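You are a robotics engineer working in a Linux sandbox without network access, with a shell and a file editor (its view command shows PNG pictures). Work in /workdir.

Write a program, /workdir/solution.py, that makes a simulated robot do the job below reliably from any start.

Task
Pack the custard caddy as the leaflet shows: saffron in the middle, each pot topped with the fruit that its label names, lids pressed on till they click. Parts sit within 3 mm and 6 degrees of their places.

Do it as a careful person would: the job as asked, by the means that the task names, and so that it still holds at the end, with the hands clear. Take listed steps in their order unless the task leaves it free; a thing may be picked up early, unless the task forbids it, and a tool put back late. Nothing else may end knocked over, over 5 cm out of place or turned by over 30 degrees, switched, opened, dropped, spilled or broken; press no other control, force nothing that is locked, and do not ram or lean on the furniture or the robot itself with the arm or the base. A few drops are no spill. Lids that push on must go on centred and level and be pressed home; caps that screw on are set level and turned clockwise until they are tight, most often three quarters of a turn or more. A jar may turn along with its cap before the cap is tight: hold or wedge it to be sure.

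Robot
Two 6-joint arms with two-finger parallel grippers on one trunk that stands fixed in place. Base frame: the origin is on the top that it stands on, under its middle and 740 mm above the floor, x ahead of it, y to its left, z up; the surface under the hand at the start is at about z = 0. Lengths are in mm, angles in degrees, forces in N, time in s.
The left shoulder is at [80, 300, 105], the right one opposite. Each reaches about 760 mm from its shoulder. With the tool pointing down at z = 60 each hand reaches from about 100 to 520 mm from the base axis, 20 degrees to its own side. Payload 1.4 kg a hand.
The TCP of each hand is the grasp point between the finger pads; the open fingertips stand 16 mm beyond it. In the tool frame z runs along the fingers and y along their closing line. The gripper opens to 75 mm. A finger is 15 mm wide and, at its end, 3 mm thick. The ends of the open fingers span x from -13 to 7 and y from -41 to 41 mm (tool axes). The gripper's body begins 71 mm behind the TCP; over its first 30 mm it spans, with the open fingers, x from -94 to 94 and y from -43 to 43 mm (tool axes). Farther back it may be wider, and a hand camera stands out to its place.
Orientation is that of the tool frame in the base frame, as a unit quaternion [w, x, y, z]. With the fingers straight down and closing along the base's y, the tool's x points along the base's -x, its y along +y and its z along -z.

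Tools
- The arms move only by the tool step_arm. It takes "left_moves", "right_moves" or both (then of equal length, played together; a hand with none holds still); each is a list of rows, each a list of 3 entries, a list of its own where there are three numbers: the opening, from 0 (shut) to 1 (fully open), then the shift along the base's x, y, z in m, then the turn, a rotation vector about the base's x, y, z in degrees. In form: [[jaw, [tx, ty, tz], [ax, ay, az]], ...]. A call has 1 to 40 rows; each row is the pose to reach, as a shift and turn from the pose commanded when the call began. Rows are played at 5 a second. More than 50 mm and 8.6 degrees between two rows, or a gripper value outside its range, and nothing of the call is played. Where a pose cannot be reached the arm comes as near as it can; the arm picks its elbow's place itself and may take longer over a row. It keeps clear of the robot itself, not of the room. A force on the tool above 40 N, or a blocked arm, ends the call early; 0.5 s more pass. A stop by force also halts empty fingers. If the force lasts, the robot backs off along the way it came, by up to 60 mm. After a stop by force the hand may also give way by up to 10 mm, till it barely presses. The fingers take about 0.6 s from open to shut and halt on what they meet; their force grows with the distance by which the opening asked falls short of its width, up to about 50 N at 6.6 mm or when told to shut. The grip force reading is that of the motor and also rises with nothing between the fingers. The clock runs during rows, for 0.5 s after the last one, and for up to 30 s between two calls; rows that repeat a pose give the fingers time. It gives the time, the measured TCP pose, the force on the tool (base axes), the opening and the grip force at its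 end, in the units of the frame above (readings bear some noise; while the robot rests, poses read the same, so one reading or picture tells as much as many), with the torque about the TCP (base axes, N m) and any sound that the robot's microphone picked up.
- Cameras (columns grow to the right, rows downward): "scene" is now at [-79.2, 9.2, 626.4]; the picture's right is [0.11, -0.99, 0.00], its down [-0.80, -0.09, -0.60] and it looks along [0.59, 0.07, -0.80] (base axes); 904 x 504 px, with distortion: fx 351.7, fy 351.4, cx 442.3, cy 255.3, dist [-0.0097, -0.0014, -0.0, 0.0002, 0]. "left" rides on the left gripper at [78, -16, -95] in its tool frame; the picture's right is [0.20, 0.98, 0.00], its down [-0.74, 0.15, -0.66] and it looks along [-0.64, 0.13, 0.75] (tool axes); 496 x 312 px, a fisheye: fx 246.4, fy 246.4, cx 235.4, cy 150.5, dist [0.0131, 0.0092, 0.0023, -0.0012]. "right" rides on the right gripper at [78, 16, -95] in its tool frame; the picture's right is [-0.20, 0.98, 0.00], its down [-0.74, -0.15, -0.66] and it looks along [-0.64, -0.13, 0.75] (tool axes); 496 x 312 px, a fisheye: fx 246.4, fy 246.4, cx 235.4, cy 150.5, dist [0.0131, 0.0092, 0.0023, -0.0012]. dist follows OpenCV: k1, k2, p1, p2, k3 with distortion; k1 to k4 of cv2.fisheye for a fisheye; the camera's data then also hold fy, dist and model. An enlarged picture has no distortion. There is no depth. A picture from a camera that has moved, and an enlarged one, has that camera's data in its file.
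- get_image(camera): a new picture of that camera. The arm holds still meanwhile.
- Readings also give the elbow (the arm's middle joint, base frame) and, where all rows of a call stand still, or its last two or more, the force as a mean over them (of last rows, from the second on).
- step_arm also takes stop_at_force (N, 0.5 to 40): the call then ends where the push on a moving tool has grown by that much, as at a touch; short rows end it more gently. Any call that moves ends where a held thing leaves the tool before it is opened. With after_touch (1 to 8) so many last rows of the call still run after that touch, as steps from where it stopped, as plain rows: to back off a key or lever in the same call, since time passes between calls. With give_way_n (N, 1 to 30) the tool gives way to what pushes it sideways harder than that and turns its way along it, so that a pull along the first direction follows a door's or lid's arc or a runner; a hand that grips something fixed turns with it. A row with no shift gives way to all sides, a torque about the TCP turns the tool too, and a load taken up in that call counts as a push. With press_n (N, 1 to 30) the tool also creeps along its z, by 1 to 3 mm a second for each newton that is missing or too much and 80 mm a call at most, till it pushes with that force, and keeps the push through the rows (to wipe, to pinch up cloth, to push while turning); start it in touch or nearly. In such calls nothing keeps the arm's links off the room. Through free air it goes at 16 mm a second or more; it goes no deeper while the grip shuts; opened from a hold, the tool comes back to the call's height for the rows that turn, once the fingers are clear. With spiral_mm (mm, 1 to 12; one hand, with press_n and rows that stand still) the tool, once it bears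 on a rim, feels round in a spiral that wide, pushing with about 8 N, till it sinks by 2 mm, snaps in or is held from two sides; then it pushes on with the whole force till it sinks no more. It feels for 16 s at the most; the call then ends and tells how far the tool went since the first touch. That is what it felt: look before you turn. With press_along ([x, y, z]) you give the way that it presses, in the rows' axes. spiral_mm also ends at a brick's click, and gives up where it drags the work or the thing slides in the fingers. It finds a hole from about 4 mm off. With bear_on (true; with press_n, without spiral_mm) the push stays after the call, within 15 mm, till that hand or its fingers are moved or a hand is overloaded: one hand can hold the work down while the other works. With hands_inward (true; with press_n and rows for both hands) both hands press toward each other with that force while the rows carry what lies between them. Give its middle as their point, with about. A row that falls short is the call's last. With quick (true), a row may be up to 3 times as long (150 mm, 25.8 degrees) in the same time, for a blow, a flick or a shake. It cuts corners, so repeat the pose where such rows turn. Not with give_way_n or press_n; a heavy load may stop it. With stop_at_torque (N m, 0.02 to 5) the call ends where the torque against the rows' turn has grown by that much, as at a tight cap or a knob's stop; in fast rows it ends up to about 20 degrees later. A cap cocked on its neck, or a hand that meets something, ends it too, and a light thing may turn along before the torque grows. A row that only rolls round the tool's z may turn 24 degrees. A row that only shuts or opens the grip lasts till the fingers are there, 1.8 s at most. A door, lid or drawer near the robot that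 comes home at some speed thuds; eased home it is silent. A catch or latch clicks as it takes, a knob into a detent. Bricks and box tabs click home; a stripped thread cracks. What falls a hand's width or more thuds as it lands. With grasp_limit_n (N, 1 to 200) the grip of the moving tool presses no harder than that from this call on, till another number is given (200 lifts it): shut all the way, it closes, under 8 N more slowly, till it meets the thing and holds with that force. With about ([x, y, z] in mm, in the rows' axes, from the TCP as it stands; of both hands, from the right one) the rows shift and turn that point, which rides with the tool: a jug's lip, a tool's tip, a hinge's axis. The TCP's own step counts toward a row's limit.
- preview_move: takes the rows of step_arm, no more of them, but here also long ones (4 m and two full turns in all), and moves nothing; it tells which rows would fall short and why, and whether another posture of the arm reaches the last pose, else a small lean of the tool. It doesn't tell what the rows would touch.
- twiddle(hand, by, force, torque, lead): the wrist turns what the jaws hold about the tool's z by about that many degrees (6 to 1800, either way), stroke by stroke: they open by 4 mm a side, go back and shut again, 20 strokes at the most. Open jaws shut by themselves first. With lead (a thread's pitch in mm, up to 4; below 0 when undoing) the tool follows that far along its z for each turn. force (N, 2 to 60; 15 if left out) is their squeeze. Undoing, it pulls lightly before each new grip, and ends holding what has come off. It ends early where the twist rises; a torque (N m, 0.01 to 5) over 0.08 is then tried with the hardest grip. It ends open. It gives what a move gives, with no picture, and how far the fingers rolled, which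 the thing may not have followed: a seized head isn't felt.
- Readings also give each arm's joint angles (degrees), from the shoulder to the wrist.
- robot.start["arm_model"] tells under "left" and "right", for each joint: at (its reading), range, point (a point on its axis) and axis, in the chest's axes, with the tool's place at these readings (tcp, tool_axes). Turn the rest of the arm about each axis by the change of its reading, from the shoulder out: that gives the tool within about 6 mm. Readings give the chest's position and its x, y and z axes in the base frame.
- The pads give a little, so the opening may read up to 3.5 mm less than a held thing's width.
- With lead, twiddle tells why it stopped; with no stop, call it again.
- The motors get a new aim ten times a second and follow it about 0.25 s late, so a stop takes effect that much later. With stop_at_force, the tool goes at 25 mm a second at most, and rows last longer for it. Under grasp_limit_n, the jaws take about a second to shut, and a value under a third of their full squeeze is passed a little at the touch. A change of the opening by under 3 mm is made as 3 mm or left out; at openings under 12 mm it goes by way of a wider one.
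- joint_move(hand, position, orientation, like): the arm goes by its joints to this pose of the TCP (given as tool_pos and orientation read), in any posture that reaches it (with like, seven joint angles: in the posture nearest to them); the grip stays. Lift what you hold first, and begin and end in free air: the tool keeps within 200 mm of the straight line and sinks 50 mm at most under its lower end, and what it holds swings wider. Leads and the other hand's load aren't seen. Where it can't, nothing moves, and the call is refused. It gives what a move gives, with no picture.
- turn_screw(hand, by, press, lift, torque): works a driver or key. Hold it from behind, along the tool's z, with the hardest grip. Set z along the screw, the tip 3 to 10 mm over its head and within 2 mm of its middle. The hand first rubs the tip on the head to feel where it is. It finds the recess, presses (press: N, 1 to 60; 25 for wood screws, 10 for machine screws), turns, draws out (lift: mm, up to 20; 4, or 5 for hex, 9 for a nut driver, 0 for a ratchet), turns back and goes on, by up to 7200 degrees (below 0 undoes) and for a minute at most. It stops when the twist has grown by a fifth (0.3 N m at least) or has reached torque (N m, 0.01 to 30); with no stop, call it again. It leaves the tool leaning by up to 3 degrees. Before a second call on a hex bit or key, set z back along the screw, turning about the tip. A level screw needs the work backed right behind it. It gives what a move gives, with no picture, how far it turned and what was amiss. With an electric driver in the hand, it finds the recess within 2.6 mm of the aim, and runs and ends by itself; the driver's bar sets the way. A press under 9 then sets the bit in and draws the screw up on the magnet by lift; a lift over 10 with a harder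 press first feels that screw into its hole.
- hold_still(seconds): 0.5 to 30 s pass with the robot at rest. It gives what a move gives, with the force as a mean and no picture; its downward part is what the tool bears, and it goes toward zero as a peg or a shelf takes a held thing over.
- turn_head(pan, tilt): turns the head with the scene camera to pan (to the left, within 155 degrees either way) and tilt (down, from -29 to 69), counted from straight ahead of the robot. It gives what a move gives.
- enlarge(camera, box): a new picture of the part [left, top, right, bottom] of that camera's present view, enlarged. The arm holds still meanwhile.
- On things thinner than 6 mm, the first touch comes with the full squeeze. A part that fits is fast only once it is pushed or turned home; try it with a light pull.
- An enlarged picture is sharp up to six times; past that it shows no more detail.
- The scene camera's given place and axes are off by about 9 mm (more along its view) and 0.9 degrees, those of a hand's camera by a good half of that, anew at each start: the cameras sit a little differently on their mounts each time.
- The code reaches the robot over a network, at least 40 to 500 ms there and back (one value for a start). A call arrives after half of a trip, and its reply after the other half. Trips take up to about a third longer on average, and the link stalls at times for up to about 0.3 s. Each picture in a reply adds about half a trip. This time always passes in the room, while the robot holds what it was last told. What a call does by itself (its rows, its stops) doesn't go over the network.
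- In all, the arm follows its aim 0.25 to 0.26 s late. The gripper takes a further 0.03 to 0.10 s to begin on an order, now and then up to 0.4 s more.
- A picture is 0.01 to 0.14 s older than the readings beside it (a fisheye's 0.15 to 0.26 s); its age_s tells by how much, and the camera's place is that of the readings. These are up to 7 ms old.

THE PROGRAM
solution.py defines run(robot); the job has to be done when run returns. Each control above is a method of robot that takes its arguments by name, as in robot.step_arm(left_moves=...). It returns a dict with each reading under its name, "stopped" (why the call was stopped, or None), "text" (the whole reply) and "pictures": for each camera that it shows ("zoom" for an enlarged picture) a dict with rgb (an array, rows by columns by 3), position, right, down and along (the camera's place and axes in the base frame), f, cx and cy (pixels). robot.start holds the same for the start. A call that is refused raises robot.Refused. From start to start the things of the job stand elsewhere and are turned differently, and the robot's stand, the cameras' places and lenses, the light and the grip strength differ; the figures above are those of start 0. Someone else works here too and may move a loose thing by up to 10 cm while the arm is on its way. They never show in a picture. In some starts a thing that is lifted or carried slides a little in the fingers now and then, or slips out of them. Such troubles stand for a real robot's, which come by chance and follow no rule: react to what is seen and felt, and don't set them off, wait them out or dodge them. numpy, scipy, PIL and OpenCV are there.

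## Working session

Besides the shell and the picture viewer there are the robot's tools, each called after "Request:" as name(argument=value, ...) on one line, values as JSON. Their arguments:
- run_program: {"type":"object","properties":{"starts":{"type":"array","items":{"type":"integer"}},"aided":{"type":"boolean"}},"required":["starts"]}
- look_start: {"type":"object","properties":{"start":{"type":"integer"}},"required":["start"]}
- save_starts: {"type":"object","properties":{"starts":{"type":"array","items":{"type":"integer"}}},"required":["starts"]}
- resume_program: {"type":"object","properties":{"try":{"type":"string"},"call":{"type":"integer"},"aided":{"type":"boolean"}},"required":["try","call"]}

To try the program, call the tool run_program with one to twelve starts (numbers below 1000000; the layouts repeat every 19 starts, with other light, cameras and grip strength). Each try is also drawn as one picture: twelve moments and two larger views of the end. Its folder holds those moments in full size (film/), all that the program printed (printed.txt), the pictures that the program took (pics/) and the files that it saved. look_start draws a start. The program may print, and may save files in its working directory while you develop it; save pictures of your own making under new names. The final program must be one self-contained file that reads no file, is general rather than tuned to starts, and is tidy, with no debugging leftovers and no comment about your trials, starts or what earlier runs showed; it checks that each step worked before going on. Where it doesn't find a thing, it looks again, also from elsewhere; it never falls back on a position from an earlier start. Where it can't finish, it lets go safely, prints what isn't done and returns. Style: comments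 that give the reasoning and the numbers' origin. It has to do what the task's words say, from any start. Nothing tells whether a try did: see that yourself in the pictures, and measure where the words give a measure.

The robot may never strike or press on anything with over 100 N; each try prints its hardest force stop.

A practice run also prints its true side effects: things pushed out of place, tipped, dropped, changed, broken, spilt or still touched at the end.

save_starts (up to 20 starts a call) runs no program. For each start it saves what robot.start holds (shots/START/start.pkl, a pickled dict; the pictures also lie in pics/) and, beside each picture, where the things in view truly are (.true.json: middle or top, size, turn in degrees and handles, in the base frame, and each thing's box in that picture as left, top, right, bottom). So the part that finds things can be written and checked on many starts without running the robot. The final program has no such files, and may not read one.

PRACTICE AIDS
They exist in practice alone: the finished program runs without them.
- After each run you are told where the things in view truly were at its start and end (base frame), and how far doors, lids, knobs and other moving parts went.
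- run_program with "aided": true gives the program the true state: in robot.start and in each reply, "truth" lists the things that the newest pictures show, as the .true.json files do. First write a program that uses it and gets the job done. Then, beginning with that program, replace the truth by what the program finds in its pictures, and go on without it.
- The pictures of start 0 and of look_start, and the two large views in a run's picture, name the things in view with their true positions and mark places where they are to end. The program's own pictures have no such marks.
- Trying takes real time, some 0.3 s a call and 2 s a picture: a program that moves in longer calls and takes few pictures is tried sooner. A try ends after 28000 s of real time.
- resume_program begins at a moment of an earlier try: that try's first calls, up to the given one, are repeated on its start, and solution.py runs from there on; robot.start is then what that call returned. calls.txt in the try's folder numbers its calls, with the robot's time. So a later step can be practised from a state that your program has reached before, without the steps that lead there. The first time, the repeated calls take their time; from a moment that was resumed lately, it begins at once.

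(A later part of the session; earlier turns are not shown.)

```bash
cd /workdir && wc -l src/*.py
```

```text
    10 src/00_head.py
    99 src/10_geometry.py
   136 src/20_kinematics.py
   326 src/30_edges.py
    77 src/35_solids.py
   253 src/40_shapes.py
   207 src/50_robot.py
   103 src/60_room.py
   285 src/70_survey.py
   191 src/80_plan.py
   680 src/90_job.py
  2367 total
```

```bash
cd /workdir && cat src/80_plan.py src/50_robot.py
```

```text
# ---------------------------------------------------------------------------
# Choosing a hand, a grip and where to set a part down. Costs have no unit; an
# easy carry costs about 4.
# ---------------------------------------------------------------------------

FINGERTIP = 16.5
# How far back from a grip the hand looks at a part, and how far it rises afterwards.
LOOK_FAR, LOOK_NEAR, LIFT = 95.0, 48.0, 40.0
RELAY_COST = 9.0
HEADINGS, LEANS = np.arange(0, 360, 15), np.arange(-180, 180, 7.5)
# On the table a part may be let go this far from level (degrees): all of them then rock back.
TILTS = np.arange(-4, 5) * 7.5


def backed(tool, distance):
    return tool @ pose(p=-distance * UP)


def tilt_cost(degrees):
    return (degrees / 7.5) ** 2


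def effort(model, tools, opening, things, taking=False, strict=True, least_room=1.2):
    """A cost for each tool pose, infinite where the hand can't work.

    It grows with the lean of the hand, with the slope of the closing line, near the joints'
    limits and near other things. The hand leaves straight up; when `taking` it comes in along
    its fingers. Plans are `strict`, which leaves a reserve for how the grip turns out.
    """
    shape, tools = tools.shape[:-2], tools.reshape(-1, 4, 4)
    cost = np.full(len(tools), np.inf)
    lean, slope = np.pi - tilt_of(tools), abs(np.arcsin(tools[:, 2, 1]))
    k = np.flatnonzero((lean < (53 if strict else 65) * DEG) & (slope < 37 * DEG))
    if len(k):
        way = [tools[k], shifted(tools[k], 20 * UP), shifted(tools[k], LIFT * UP)]
        way = np.array(way + [backed(tools[k], d) for d in (20, LOOK_NEAR) if taking])
        slack = model.slack(way).min(0) + (0 if strict else 3 * DEG)
        k, way, slack = k[slack > 0], way[:, slack > 0], slack[slack > 0]
    if len(k):
        points = hand_points(opening, model.mount)
        room = np.minimum(clearance(way, points, things), own_room(model, way, points)).min(0)
        cost[k] = np.where(room > least_room, (lean[k] / (24 * DEG)) ** 2 + (slope[k] / (12 * DEG)) ** 2
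                           + 3 * np.exp(-slack / (7 * DEG)) + 8 * np.exp(-room / 3.5), np.inf)
    return cost.reshape(shape)


class Hold:
    """A way to hold a part, with its grips (tool poses in the part's frame) by heading and lean.

    The fingers close on `width` with `force`, around the point `height` up the part's axis,
    and their tips reach `reach` past it. They come in `spare` wider than the part, and open by
    `play` to let it go, `drop` above its seat.
    """

    def __init__(self, part, spare, raised, least_room, width, force, height, reach, play, drop, headings=HEADINGS):
        self.width, self.force, self.play, self.drop, self.least_room = width, force, play, drop, least_room
        self.height, self.opening = height, min(width + spare, FULL_OPENING)
        self.allowed = np.isin(HEADINGS, headings)
        axes = tool_axes(HEADINGS[:, None] * DEG, LEANS * DEG)
        # From the side the part is gripped about its middle, from below as far past that.
        middle = part.solid.middle[2]
        point = (middle + (height + raised - middle) * np.cos(LEANS * DEG))[:, None] * UP
        self.grips = pose(axes, point - (FINGERTIP - reach) * axes[..., 2])

    def taking(self, model, T, things):
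        cost = np.full(self.grips.shape[:2], np.inf)
        cost[self.allowed] = effort(model, T @ self.grips[self.allowed], self.opening, things,
                                    taking=True, least_room=self.least_room)
        return cost

    def leaving(self, model, goal, things):
        tools = shifted(goal.pose, self.drop * UP * goal.final) @ self.grips
        cost = effort(model, tools, self.width + self.play, things)
        if goal.any_spin:
            cost = np.broadcast_to(cost.min(0), cost.shape)
        if not goal.final:
            cost = np.min([np.roll(cost, round(tilt / 7.5), 1) + tilt_cost(tilt) for tilt in TILTS], 0)
        return cost


def holds(part, *sizes):
    """The usual hold first; for tight places, fingers nearly shut, higher up, and at last brushing."""
    return [Hold(part, *fit_in, *sizes)
            for fit_in in ((20, 0, 1.2), (8, 0, 1.2), (8, 3, 1.2), (8, 6, 1.2), (6, 3, -1.5))]


# Fruit dents from 7 N on, and at 15 N a lid goes 3 mm out of round. The apple is best taken by its
# flat ends; across, only friction holds it. Pots and tin are pushed a little past their seats,
# which the soft arm takes up.
#                     width, force, height, reach, play, drop
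HOLDS = {TIN: holds(TIN, 36, 20, 33, 7, 12, -1.5),
         POT: holds(POT, 56, 20, 37, 12, 12, -1.5),
         LID: holds(LID, 59, 4, 16, 10, 10, 2.5),
         BANANA: holds(BANANA, 29, 1, 10, 4.5, 4.5, 1.5),
         GRAPE: holds(GRAPE, 23, 3, 11, 5.5, 7, 1),
         STRAWBERRY: holds(STRAWBERRY, 30, 3, 14.5, 5.5, 5, 1),
         APPLE: sorted(holds(APPLE, 36, 3, 11.5, 3, 6, 5, (90, 270)) + holds(APPLE, 22, 3, 7, 3, 7, 1.5, (0, 180)),
                       key=lambda hold: hold.least_room < 0)}


class Goal:
    """Where a part is to be left: its seat if `final`, else a stop on the way."""

    def __init__(self, T, any_spin, final=False):
        self.pose, self.any_spin, self.final = T, any_spin, final


class Move:
    """One carry; its cost includes that of the carries that have to follow."""

    def __init__(self, cost=np.inf, arm=None, hold=None, grip=None, goal=None):
        self.cost, self.arm, self.hold, self.grip, self.goal = cost, arm, hold, grip, goal

    def __lt__(self, other):
        return self.cost < other.cost


def free_spots(things, near):
    """A few flat places with room for a part and a hand, the nearest first."""
    x, y = grid(np.arange(180.0, 481, 15), np.arange(-480.0, 481, 15))
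    spots, room = np.stack([x, y, 0 * x], 1), np.full(len(x), np.inf)
    for thing in things:
        if thing.shape is Board:
            beyond = Board.solid.beside(thing.own(spots))
            spots[beyond < 0, 2] = 2 * Board.solid.half[2]
            room = np.minimum(room, abs(beyond) + 20)
        else:
            room = np.minimum(room, thing.distance(spots + 5 * UP))
    chosen = []
    for k in np.argsort(norm(spots - near) + 3 * np.maximum(75 - room, 0)):
        if room[k] > 52 and len(chosen) < 6 and all(norm(spots[k] - s) > 90 for s in chosen):
            chosen.append(spots[k])
    return chosen


def plan(arms, thing, hold, seat, things):
    """The best next Move that brings a thing to its seat, or nearer to that.

    Set down on the way, a part can be stood up, turned, gripped anew or handed to the other
    arm. Where it can't be stood up at once, it is first laid on its side in a better direction.
    """
    part, options = thing.shape, []

    def offer(goal, further):
        options.append((goal, [further + hold.leaving(arm.model, goal, things) for arm in arms]))

    def taking(T):
        return [hold.taking(arm.model, T, things) for arm in arms]

    def best(costs):
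        totals = [(a + b, arm, goal) for goal, leaving in options for a, b, arm in zip(costs, leaving, arms)]
        total, arm, goal = min(totals, key=lambda t: t[0].min())
        return Move(total.min(), arm, hold, hold.grips.reshape(-1, 4, 4)[np.argmin(total)], goal)

    # Of grips that are about as good, the one nearest to how the hand stands is taken.
    first = [cost + 0.5 * norm(step_between(arm.tool, thing.pose @ hold.grips)[..., 3:])
             for cost, arm in zip(taking(thing.pose), arms)]
    if np.min(first) == np.inf:
        return Move()
    offer(seat, 0.0)
    spots = free_spots(things, (thing.middle + 2 * seat.pose[:3, 3]) / 3)
    stages = [(UPRIGHT[None] if seat.any_spin else yaws(8), RELAY_COST + 3)]
    if tilt_of(thing.pose) > 45 * DEG:
        stages.append((yaws(8, ON_SIDE), np.inf))
    for attitudes, good_enough in stages:
        if best(first).cost < good_enough:
            break
        for stop in [T for spot in spots for T in resting(part, attitudes, spot)]:
            further = RELAY_COST + best(taking(stop)).cost
            if further + 1 < best(first).cost:
                offer(Goal(stop, seat.any_spin), further)
    return best(first)


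def way_to_leave(model, load, goal, things):
    """The pose in which to leave a held part at a goal, given how it sits in the fingers."""
    part, hold = load.thing.shape, load.hold
    spins = np.arange(0, 360, 5) if goal.any_spin else np.array([0] if goal.final else [-10, 0, 10])
    poses, more = goal.pose @ pose(rot_about(UP, spins * DEG)), 0.0
    if not goal.final:
        lowest = place_of(goal.pose, part.hull.cloud)[:, 2].min()
        spot = np.r_[place_of(goal.pose, part.solid.middle)[:2], lowest]
        closing = (poses @ inv(load.grasp))[:, :3, 1]
        poses = resting(part, rot(TILTS[:, None, None] * DEG * closing) @ poses[:, :3, :3], spot)
        more = tilt_cost(TILTS)[:, None]
    # If the fingers come down on the caddy a little early, the part slides in the rest of the way.
    tools = shifted(poses, max(hold.drop, 3) * UP * goal.final) @ inv(load.grasp)
    cost = more + effort(model, tools, hold.width + hold.play, things, strict=False, least_room=-1.5)
    return poses.reshape(-1, 4, 4)[np.argmin(cost)] if cost.min() < np.inf else None


# ---------------------------------------------------------------------------
# The robot's controls, in terms of true poses.
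# ---------------------------------------------------------------------------

FULL_OPENING = 75.0
# Row lengths, a row lasting 0.2 s: well under the limits of 50 mm and 8.6 degrees.
FREE_PACE, CARRY_PACE, SLOW_PACE = (36.0, 7 * DEG), (20.0, 4 * DEG), (7.0, 2 * DEG)
# How far each joint trails its command when crept to and fro, less a fifth against overshoot.
FRICTION = np.array([0.12, 0.4, 0.4, 0.28, 0.2, 0.12]) * DEG
# How stiffly the motors hold their joints (N m a radian), from the give under a known push.
STIFFNESS = np.array([80, 80, 80, 15, 15, 15])
# Lids click at about this force (N).
CLICK_FORCE = 21
# Joint angles that draw an arm up and out of the scene camera's view of the table.
REST = {"left": np.array([20, -25, -10, 80, 0, 0]) * DEG,
        "right": np.array([-20, -25, -10, 80, 0, 0]) * DEG}


def camera_pose(picture):
    axes = np.stack([picture["right"], picture["down"], picture["along"]], 1)
    return pose(Rotation.from_matrix(axes).as_matrix(), picture["position"])


def tool_reading(reply, side):
    w, x, y, z = reply[side + "_orientation"]
    return pose(Rotation.from_quat([x, y, z, w]).as_matrix(), reply[side + "_tool_pos"])


class Lens:
    """Takes enlarged pictures of given points with one of the cameras."""

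    def __init__(self, robot, name):
        given = robot.start["pictures"][name]
        self.robot, self.name, self.fisheye = robot, name, given.get("model") == "fisheye"
        self.f, self.centre = given["f"], np.array([given["cx"], given["cy"]])
        self.size = np.array(np.shape(given["rgb"])[1::-1])

    def pixels(self, camera, points):
        """Where points lie in the plain picture; its slight distortion doesn't matter here."""
        local = place_of(inv(camera), points)
        if self.fisheye:
            angle = np.arctan2(norm(local[..., :2]), local[..., 2])
            return self.centre + self.f * angle[..., None] * unit(local[..., :2])
        return self.centre + self.f * local[..., :2] / np.maximum(local[..., 2:], 1.0)

    def sees(self, camera, points):
        pixels = self.pixels(camera, points)
        return np.all((pixels > 0) & (pixels < self.size), -1)

    def enlarge(self, low, high):
        low = np.clip(low, 0, self.size - 40)
        box = [float(v) for v in (*low, *np.clip(high, low + 40, self.size))]
        return self.robot.enlarge(camera=self.name, box=box)["pictures"]["zoom"]

    def picture(self, camera, points):
        pixels = self.pixels(camera, points)
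        return self.enlarge(pixels.min(0), pixels.max(0))


def straight(A, B):
    """Poses from A to B, close enough together to stand for the line."""
    step = step_between(A, B)
    count = 2 + int(max(norm(step[:3]) / 8, norm(step[3:]) / (2 * DEG)))
    return moved(A, np.linspace(0, 1, count)[:, None] * step)


class Arm:
    """One arm, its gripper and its camera.

    Every move is given as a change from the last reading. The command's lead over the reading
    is thereby carried along, and nothing has to be known about it after a stop.
    """

    def __init__(self, robot, side):
        self.robot, self.side, self.lens = robot, side, Lens(robot, side)
        mount = inv(tool_reading(robot.start, side)) @ camera_pose(robot.start["pictures"][side])
        self.model = ArmModel(side, mount)
        self.jaw, self.lead = FULL_OPENING, 0 * FRICTION
        self.calibrated, self.load, self.clicked = False, None, False
        self.note(robot.start)

    def note(self, reply):
        self.reply = reply
        self.q = self.read = self.model.joints_read(tool_reading(reply, self.side))
        self.opening = reply[self.side + "_gripper_width"]
        self.lost_hold = "left the tool" in str(reply.get("stopped"))
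        self.clicked |= any(word in str(reply.get("heard")) for word in ("snap", "click"))

    @property
    def tool(self):
        return self.model.tool_at(self.q)

    @property
    def camera(self):
        return self.tool @ self.model.mount

    @property
    def strained(self):
        """In free air the force reads under 6 N, which is the joints' friction."""
        return norm(self.reply[self.side + "_force"]) > 7.5

    def send(self, steps, jaws=None, **options):
        """Plays rows; true if they ran to their end."""
        rows = [[float(jaw / FULL_OPENING), (s[:3] / 1000).tolist(), (s[3:] / DEG).tolist()]
                for jaw, s in zip(jaws or [self.jaw] * len(steps), steps)]
        self.note(self.robot.step_arm(**{self.side + "_moves": rows}, **options))
        return not self.reply["stopped"] and "out of reach" not in self.reply["text"]

    def play(self, rows, **options):
        """Goes through rows of joint readings, each joint led by its friction's width."""
        leads = [self.lead]
        for change in np.diff(np.vstack([self.q, rows]), axis=0):
            leads.append(np.clip(leads[-1] + 3 * change, -FRICTION, FRICTION))
        aims = self.model.reading_at(np.vstack([self.q, rows]) + leads)
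        # Twenty rows turn the tool by less than half a turn, which a rotation vector can hold.
        # The last one is repeated, so that the arm is at rest for readings and pictures.
        for k in range(0, len(rows), 20):
            part = aims[k + 1:k + 21]
            if not self.send(step_between(aims[k], np.concatenate([part, part[-1:]])), **options):
                self.lead = 0 * FRICTION
                return False
        self.lead = np.clip(leads[-1] + rows[-1] - self.q, -FRICTION, FRICTION)
        return True

    def follow(self, joints, pace, **options):
        """Goes along a path of joint readings, starting and ending softly."""
        joints = np.vstack([self.q, joints])
        poses = self.model.reading_at(joints)
        steps = step_between(poses[:-1], poses[1:])
        length = np.cumsum(np.maximum(norm(steps[:, :3]) / pace[0], norm(steps[:, 3:]) / pace[1]))
        count = int(np.ceil(length[-1])) + 1
        speeds = np.r_[0.5, np.ones(max(count - 2, 0)), 0.5]
        at = np.cumsum(speeds) / speeds.sum() * length[-1]
        return self.play(np.stack([np.interp(at, np.r_[0, length], q) for q in joints.T], 1), **options)

    def glide(self, tool, pace=SLOW_PACE, **options):
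        """Moves the tool along a straight line."""
        return self.follow(self.model.joints_for(straight(self.tool, tool)[1:]), pace, **options)

    def miss(self, tool):
        """How far the tool is from a pose; height counts by half, a degree as a millimetre."""
        step = step_between(self.tool, tool)
        return max(norm(step[:3] * (1, 1, 0.5)), norm(step[3:]) / DEG)

    def settle(self, tool, within):
        """Corrects until the reading agrees, each move erring anew by about 1 mm; false if blocked.

        Corrections that take no effect add up. Friction swallows some of them; when a force
        builds up as well, something is in the way, and they are taken back.
        """
        swallowed = np.zeros(6)
        for _ in range(9):
            if self.miss(tool) < within:
                break
            if not self.glide(tool):
                return False
            swallowed += step_between(self.tool, tool)
            if norm(swallowed[:3]) > 6 and self.strained:
                self.send(-swallowed * [[0.5], [1], [1]])
                return False
        return True

    def press(self, forces):
        """Bears straight down with each force in turn, until a click has been heard.

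        The wrist is softer than the shoulder, so a command straight into the work would push
        askew. Instead each joint is led by just the angle that its share of the load takes up.
        """
        start, force = self.q, 0.0
        give = -step_between(forward(start), forward(start + 1e-4 * np.eye(6)))[:, 2] / 1e-4 / 1000 / STIFFNESS

        def ramp(first, last, rows):
            aims = self.model.reading_at(start + np.r_[np.linspace(first, last, rows), last, last][:, None] * give)
            return self.send(step_between(aims[0], aims[1:]))

        for more in forces:
            # After a stop the robot has let up by itself.
            if not ramp(force, more, 2 + int(more - force) // 3):
                return
            force = more
            if self.clicked and force >= CLICK_FORCE:
                break
        ramp(force, 0, 8)

    def rise(self, height):
        """Goes straight up, or as nearly so as the joints allow."""
        joints = self.model.joints_for(straight(self.tool, shifted(self.tool, height * UP))[1:])
        low, high = np.minimum(JOINT_LOW - 2 * DEG, self.q), np.maximum(JOINT_HIGH + 2 * DEG, self.q)
        return self.follow(np.clip(joints, low, high), SLOW_PACE)

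    def set_jaw(self, opening, **options):
        """The command first gives up its lead, or the arm would creep after it by a millimetre or three."""
        back = step_between(*self.model.reading_at(np.array([self.q + self.lead, self.q])))
        before, self.jaw, self.lead = self.jaw, float(np.clip(opening, 0, FULL_OPENING)), 0 * FRICTION
        self.send([back] * 4, [before] + [self.jaw] * 3, **options)

    def look(self, points):
        """A View of these points with the fingers marked as hidden."""
        picture = self.lens.picture(self.camera, points)
        # The camera's place is a second reading of the arm, about as noisy as the first.
        self.q = (self.read + self.model.joints_read(camera_pose(picture) @ inv(self.model.given_mount))) / 2
        view = View(picture, self.camera)
        for solid in Fingers(self.opening).solids:
            view.hide(place_of(self.tool, solid), 1.0)
        return view
```

```bash
cd /workdir && sed -n 1,345p src/90_job.py
```

```text
# ---------------------------------------------------------------------------
# The job.
# ---------------------------------------------------------------------------

FRUITS = {"apple": APPLE, "banana": BANANA, "strawberry": STRAWBERRY, "grape": GRAPE}
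# The leaflet draws the apple's skin and the strawberry's tip toward the caddy's +y.
TURNED_AS_DRAWN = (APPLE, STRAWBERRY)
NEEDED = {TIN: 1, POT: 4, LID: 4, **{fruit: 1 for fruit in FRUITS.values()}}
# The leaflet's steps, in its order.
STAGES = [[(TIN, "middle")], [(POT, well) for well in WELLS],
          [(FRUITS[well], well) for well in WELLS], [(LID, well) for well in WELLS]]
# The robot itself ends a call at 40 N.
PRESS_FORCES = (12, 17, 21, 24, 27, 30, 33, 36)


def log(*a):
    pass


class Load:
    """A thing in the fingers. `grasp` is its pose in the tool's frame, `taken` that at the grip."""

    def __init__(self, thing, hold, grasp, opening):
        self.thing, self.hold, self.grasp, self.taken, self.opening = thing, hold, grasp, grasp, opening


class Job:
    def __init__(self, robot):
        self.robot, self.head = robot, None
        self.arms = [Arm(robot, "left"), Arm(robot, "right")]
        self.caddy, self.fixed, self.loose, self.packed = None, ROBOT_PARTS, [], {}
        self.bumps, self.silent, self.handled = [], set(), None
        # A picture with nothing usable in it shows up as a failed computation.
        self.troubles = (Trouble, robot.Refused, ValueError, cv2.error)

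    # --- what is where ---

    def around(self, *without):
        things = self.fixed + self.loose + [self.caddy] + list(self.packed.values())
        return [t for t in things if t is not None and t not in without]

    @property
    def boards(self):
        return [t for t in self.fixed if t.shape is Board]

    def caddy_shape(self):
        return Caddy([well for part, well in self.packed if part in (TIN, POT)])

    def seat(self, part, well):
        return self.caddy.pose @ seat_in_caddy(part, well)

    def over_caddy(self, thing):
        return Caddy.solid.beside(self.caddy.own(thing.middle)) < 1

    def move_caddy(self, T):
        for thing in filter(self.over_caddy, self.loose):
            thing.pose = T @ inv(self.caddy.pose) @ thing.pose
        self.caddy = Thing(Caddy, T)
        for (part, well), thing in self.packed.items():
            thing.pose = self.seat(part, well)

    def hide_packed(self, view):
        for thing in self.packed.values():
            view.hide(thing.outline, 1.5)
        return view

    def missing(self, part):
        return NEEDED.get(part, 1) - sum(thing.shape is part for thing in self.around())

    def sweep(self, view, margin):
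        """Adds the missing parts that a top view shows beside the known things."""
        for thing in self.around(*ROBOT_PARTS, *self.boards):
            view.hide(thing.cloud, margin)
        self.loose += find_large(POT, self.missing(POT), view, custard_map(view), self.boards)
        self.loose += find_small(list(filter(self.missing, (TIN, *FRUITS.values(), LEMON))), view, self.boards)
        self.loose += find_large(LID, self.missing(LID), view, lid_map(view), self.boards)

    def survey(self):
        """Finds everything anew with the scene camera; only what is known to lie on the caddy is kept."""
        self.head = self.head or Head(self.robot)
        tiles = self.head.tiles()
        self.move_caddy(self.head.find_caddy(tiles, self.caddy_shape(), [self.caddy.pose] if self.caddy else []))
        view = self.head.overview(tiles)
        leaflet = find_leaflet(view, self.caddy.pose)
        for thing in leaflet:
            view.hide(thing.cloud, 6)
        self.fixed = ROBOT_PARTS + leaflet + find_boards(view)
        self.loose = list(filter(self.over_caddy, self.loose))
        self.sweep(view, 2)
        # Of two things that touch in the picture, the second shows once the first is known.
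        if any(map(self.missing, NEEDED)):
            self.sweep(view, 2)
        log("survey", self)

    def scan(self, arm, place, radius, distances, earlier=(), sought=None):
        """A View of a place from above, less the known things.

        A part may lie on the caddy and its pots, though. These are shown unless a pot is still
        to come, for which they would be mistaken.
        """
        self.look_down_on(arm, place, distances, earlier)
        if Caddy.solid.beside(self.caddy.own(place)) < 30:
            self.follow_caddy(arm)
        wide, view = arm.look(place + ring(300, 0)), arm.look(place + ring(radius, 0))
        wide.hide(self.caddy.cloud)
        view.plain, view.white = False, wide.white
        pots = [thing for thing in self.packed.values() if thing.shape is POT]
        view.screens = [self.caddy] + pots * (len(pots) == len(WELLS))
        for thing in self.around(*ROBOT_PARTS, *self.boards, *view.screens, sought):
            view.hide(thing.outline, 2)
        return view

    @property
    def supports(self):
        return self.boards + [self.caddy] + list(self.packed.values())

    def pinpoint(self, thing):
        """Measures a find from two sides, however it may lie. A false one doesn't fit both views in one place."""
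        part, arm, views, pairs = thing.shape, self.arms[int(thing.middle[1] < 0)], [], []
        for _ in range(2):
            views.append(self.scan(arm, thing.middle, 70, [220, 260], views, thing))
        for view, other in (views, views[::-1]):
            as_found = fit(part, thing.pose, view, part.leeway(thing.pose, 5, 10), tries=3)
            for first in [as_found] + hunt(part, view, thing.middle, 24, self.supports, 200)[:25]:
                # The other view mostly tells how far away it is.
                second = fit(part, first.pose, other, part.leeway(first.pose, (1.5, 1.5, 5), 5, view.camera[:3, :3]))
                sunk = max(lift_needed(part, second.pose, self.supports) - 5, 0)
                pairs.append((np.sqrt(merit(view, part, first) * merit(other, part, second)) / (1 + sunk / 10), second.pose))
        value, T = max(pairs, key=lambda pair: pair[0])
        log("pinpoint", views, thing, value, T)
        thing.pose = T
        # True parts come to 0.4 or more, false ones to 0.3 at most.
        if value < 0.34:
            self.loose.remove(thing)

    def pinpoint_new(self, known):
        for thing in [t for t in self.loose if t.shape in NEEDED]:
            if not any(other.shape is thing.shape and norm(other.middle - thing.middle) < 12 for other in known):
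                self.pinpoint(thing)

    def search(self):
        """Seeks what is missing with the hands' cameras: where it was last, on the caddy, then all over the table."""
        places = [self.handled.middle] if self.handled else []
        places += [self.caddy.middle + side * Y for side in (-20, 20)]
        places += [np.array([x, y, 0]) for y, x in zip(*grid([-90, -290, -490, 90, 290, 490], [230, 450]))]
        for place in places:
            if not any(map(self.missing, NEEDED)):
                break
            arm = self.arms[int(place[1] < self.caddy.middle[1])]
            view, known = self.scan(arm, place * [1, 1, 0] + 30 * UP, 160, [300, 340]), list(self.loose)
            self.sweep(top_view([view]), 8)
            log("search", self, view)
            self.pinpoint_new(known)
            for part in filter(self.missing, NEEDED):
                tried = []
                for found in hunt(part, view, place, 130, self.supports, 1200 if part is LID else 400):
                    thing = Thing(part, found.pose)
                    if len(tried) == 3 or merit(view, part, found) < 0.2 or not self.missing(part):
                        break
                    if all(norm(thing.middle - middle) > 25 for middle in tried):
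                        log("fallen", view, thing, found, place)
                        tried.append(thing.middle)
                        self.loose.append(thing)
                        self.pinpoint(thing)

    def sight_caddy(self, arm, shift, turn, tries=2):
        """The caddy as this arm's camera sees it now, past what is packed and what is held."""
        T = self.caddy.pose
        view = self.hide_packed(arm.look(place_of(T, block((-110, -115, CADDY_TOP), (110, 110, CADDY_TOP + 0.1), 30))))
        for thing in self.loose:
            view.hide(thing.outline, 1.5)
        # Before its calibration an arm can be 45 mm out.
        for guesses in (T, shifted(T, np.vstack([ring(8 + 2 * shift, 0, 6), ring(12 + 4 * shift, 0, 10)]))):
            found = fit(self.caddy_shape(), guesses, view, freedom(shift, turn, lever=view.eye - T[:3, 3]), tries)
            log("caddy", view, self.caddy_shape(), found, T)
            if found.score > 0.45:
                return found.pose
        raise Trouble("the caddy isn't where it was")

    def follow_caddy(self, arm):
        """Takes the caddy to be where the hand sees it, so that the arm's own errors cancel."""
        self.move_caddy(self.sight_caddy(arm, 2, 0.6))

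    def calibrate(self, arm):
        """Finds the camera's place from the fingers, and the arm's errors from eight views of the caddy."""
        view = arm.look(place_of(arm.tool, finger_points(arm.opening)[:72]))
        view.camera, view.hidden = np.eye(4), 0 * view.hidden
        guess = inv(arm.model.mount)
        fingers = fit(Fingers(arm.opening), guess, view, freedom(6, 0.5, lever=-guess[:3, 3]), tries=4)
        sightings = []
        while len(sightings) < 8:
            tools = outlooks(arm.model, self.caddy.middle, [240, 320], self.around(), 39)
            tools = tools[tools[:, 2, 3] > 130]
            joints = arm.model.joints_for(tools)
            # Each view is as unlike the earlier ones as can be; the inner joints count for more.
            novelty = [norm((joints - q) * [2, 1.5, 1.5, 1, 1, 0.5]) for q, _ in sightings]
            self.travel(arm, tools[np.argmax(np.min(novelty, 0) if novelty else arm.model.slack(tools))])
            seen = self.sight_caddy(arm, *((8, 3, 4) if len(sightings) < 2 else (3, 0.8)))
            sightings.append((arm.q, self.caddy.pose @ inv(seen) @ arm.camera))
            arm.model = arm.model.calibrated(sightings, fingers if fingers.score > 0.5 else None)
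        arm.calibrated = True
        log("calibrated", arm, fingers, sightings)

    # --- getting about ---

    def check(self, arm, went_through):
        """After a move: the load is still there, and nothing stopped the arm."""
        load = arm.load
        if load:
            load.thing.pose = arm.tool @ load.grasp
            if arm.opening < load.opening - 6 or (arm.lost_hold and not went_through):
                # Fingers that haven't shut may still cradle it, so they go on as if they held it.
                load.opening = arm.opening
                if arm.opening < 3:
                    arm.load = None
                    self.loose.remove(load.thing)
                log("slip", arm, load)
                raise Trouble("the %s slipped in the fingers" % load.thing.shape.name)
        if not went_through:
            raise Trouble("the %s arm was stopped: %s" % (arm.side, arm.reply["stopped"] or "something is in its way"))

    def go(self, arm, joints):
        points, held = hand_points(max(arm.jaw, arm.opening), arm.model.mount), arm.load and arm.load.thing
        if held:
            points = np.vstack([points, place_of(arm.load.grasp, held.shape.solid.cloud)])
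        path = way_between(arm.model, arm.q, joints, points, self.around(held))
        if path is None:
            raise Trouble("the %s arm finds no free way" % arm.side)
        self.check(arm, arm.follow(path, CARRY_PACE if held else FREE_PACE))

    def travel(self, arm, tool):
        for other in self.arms:
            if other is not arm:
                self.park(other)
        self.go(arm, arm.model.joints_for(tool))

    def park(self, arm):
        if abs(arm.q - REST[arm.side]).max() > 4 * DEG:
            self.go(arm, REST[arm.side])

    # --- measuring parts with a hand's camera ---

    def look_at(self, arm, thing, margin):
        """A close View. The hand's shadow spoils the hues, so any change of colour counts as an edge."""
        view = arm.look(thing.middle + BALL * (norm(thing.shape.solid.half[1:]) + margin))
        view.plain, view.screens = False, [self.caddy] if thing.pose[2, 3] < CADDY_TOP + 30 else []
        return view

    def inspect(self, arm, thing, wide, any_way_round=True):
        """Measures a loose thing, searching more widely if it has to. Its height is known the better over the caddy."""
        part, (height, doubt) = thing.shape, (0.5, 0.03) if self.over_caddy(thing) else (2.0, None)
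        view = self.look_at(arm, thing, 22 if wide else 8)
        guesses = thing.pose[None]
        if wide and any_way_round and not self.over_caddy(thing):
            rests = part.rests[:1] if part.spins and tilt_of(thing.pose) < 45 * DEG else part.rests
            guesses = np.concatenate([guesses, resting_guesses(part, view, thing.middle, self.boards, rests)])
            view.plain = True
        shift, turn = (4, 8) if wide else (1.5, 3)
        fits = [fit(part, T, view, part.lying_leeway(T, shift, turn, height), 2, doubt) for T in guesses]
        found = max(fits, key=lambda f: f.score * f.shown + (part is STRAWBERRY and tip_merit(view, f.pose, thing.pose)))
        log("inspect", view, part, found, thing.pose)
        if found.is_real(view) and (wide or found.score > 0.45):
            thing.pose = found.pose
        elif not wide:
            self.inspect(arm, thing, True, False)
        else:
            self.loose.remove(thing)
            raise Trouble("the %s isn't where it was" % part.name)

    def check_grasp(self, arm):
        """Measures how the held part sits in the fingers: as it did before, unless it is seen to have slid."""
        load, part = arm.load, arm.load.thing.shape
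        view = self.look_at(arm, load.thing, 7)
        guess, axes = arm.tool @ load.taken, arm.tool[:3, :3]
        shape = part
        if part in (BANANA, LID):
            shape = Squeezed(part, load.taken[1, :3], min((arm.opening + 0.5) / load.hold.width, 1))
        found = fit(shape, guess, view, part.leeway(guess, (0.7, 0.7, 0.7), (1, 2.5, 1.5), axes), tries=2)
        slid = fit(shape, guess, view, part.leeway(guess, (3, 1.5, 5), (2, 8, 4), axes), tries=4)
        log("slid", found.score, slid.score)
        if slid.score > found.score + 0.1 and slid.is_real(view):
            found, load.taken = slid, inv(arm.tool) @ slid.pose
        log("in hand", view, part, found, guess, shape)
        if not found.is_real(view):
            raise Trouble("the %s doesn't sit in the fingers as it should" % part.name)
        load.thing.pose, load.grasp = found.pose, inv(arm.tool) @ found.pose

    def home_in(self, arm, look, wanted, within):
        """Corrects until a picture from that very place agrees as well; false if the hand is blocked."""
        for _ in range(4):
            if not arm.settle(wanted(), within):
                return False
            look()
            if arm.miss(wanted()) < 1.3 * within:
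                break
        return True

    # --- taking a part ---

    def plan(self, thing, well):
        """The first hold that can be made to work, keeping off places where the fingers were stopped if it can."""
        part = thing.shape
        for bumps in [self.bumps] + [[]] * bool(self.bumps):
            for hold in HOLDS[part]:
                for any_spin in (False, True) if part in TURNED_AS_DRAWN else (True,):
                    goal = Goal(self.seat(part, well), any_spin, True)
                    move = plan(self.arms, thing, hold, goal, self.around(thing) + bumps)
                    if move.cost < np.inf:
                        return move
        return move

    def approach(self, thing, well, move):
        """Looks at a thing from the planned side and thinks again, until the plan stands."""
        for _ in range(3):
            arm = move.arm
            arm.jaw = move.hold.opening
            tools = np.array([backed(thing.pose @ move.grip, d) for d in np.linspace(LOOK_FAR, LOOK_NEAR, 5)])
            room = clearance(tools, hand_points(arm.jaw, arm.model.mount), self.around(thing))
            room = np.minimum(room, own_room(arm.model, tools, hand_points(arm.jaw, arm.model.mount)))
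            self.travel(arm, next(iter(tools[(arm.model.slack(tools) > 0) & (room > 5)]), tools[-1]))
            self.inspect(arm, thing, True)
            move = self.plan(thing, well)
            if move.cost == np.inf or (
                    move.arm is arm and norm(step_between(arm.tool, thing.pose @ move.grip)[3:]) < 30 * DEG):
                break
        return move

    def grip(self, arm, thing, hold):
        """Shuts the fingers, which pushes the part to the middle between them."""
        arm.set_jaw(0, grasp_limit_n=hold.force)
        log("gripped", arm, thing)
        if not -7 < arm.opening - hold.width < 4:
            arm.set_jaw(hold.width + hold.play)
            raise Trouble("the fingers missed the %s" % thing.shape.name)
        grasp = inv(arm.tool) @ thing.pose
        arm.load = Load(thing, hold, shifted(grasp, -Y * place_of(grasp, hold.height * UP)[1]), arm.opening)

    def take(self, thing, move):
        arm, hold, part = move.arm, move.hold, thing.shape
        planned = inv(pose(p=thing.middle)) @ thing.pose @ move.grip

        def tool():
            # A round fruit's heading is only roughly seen, so the hand keeps to the planned one.
```

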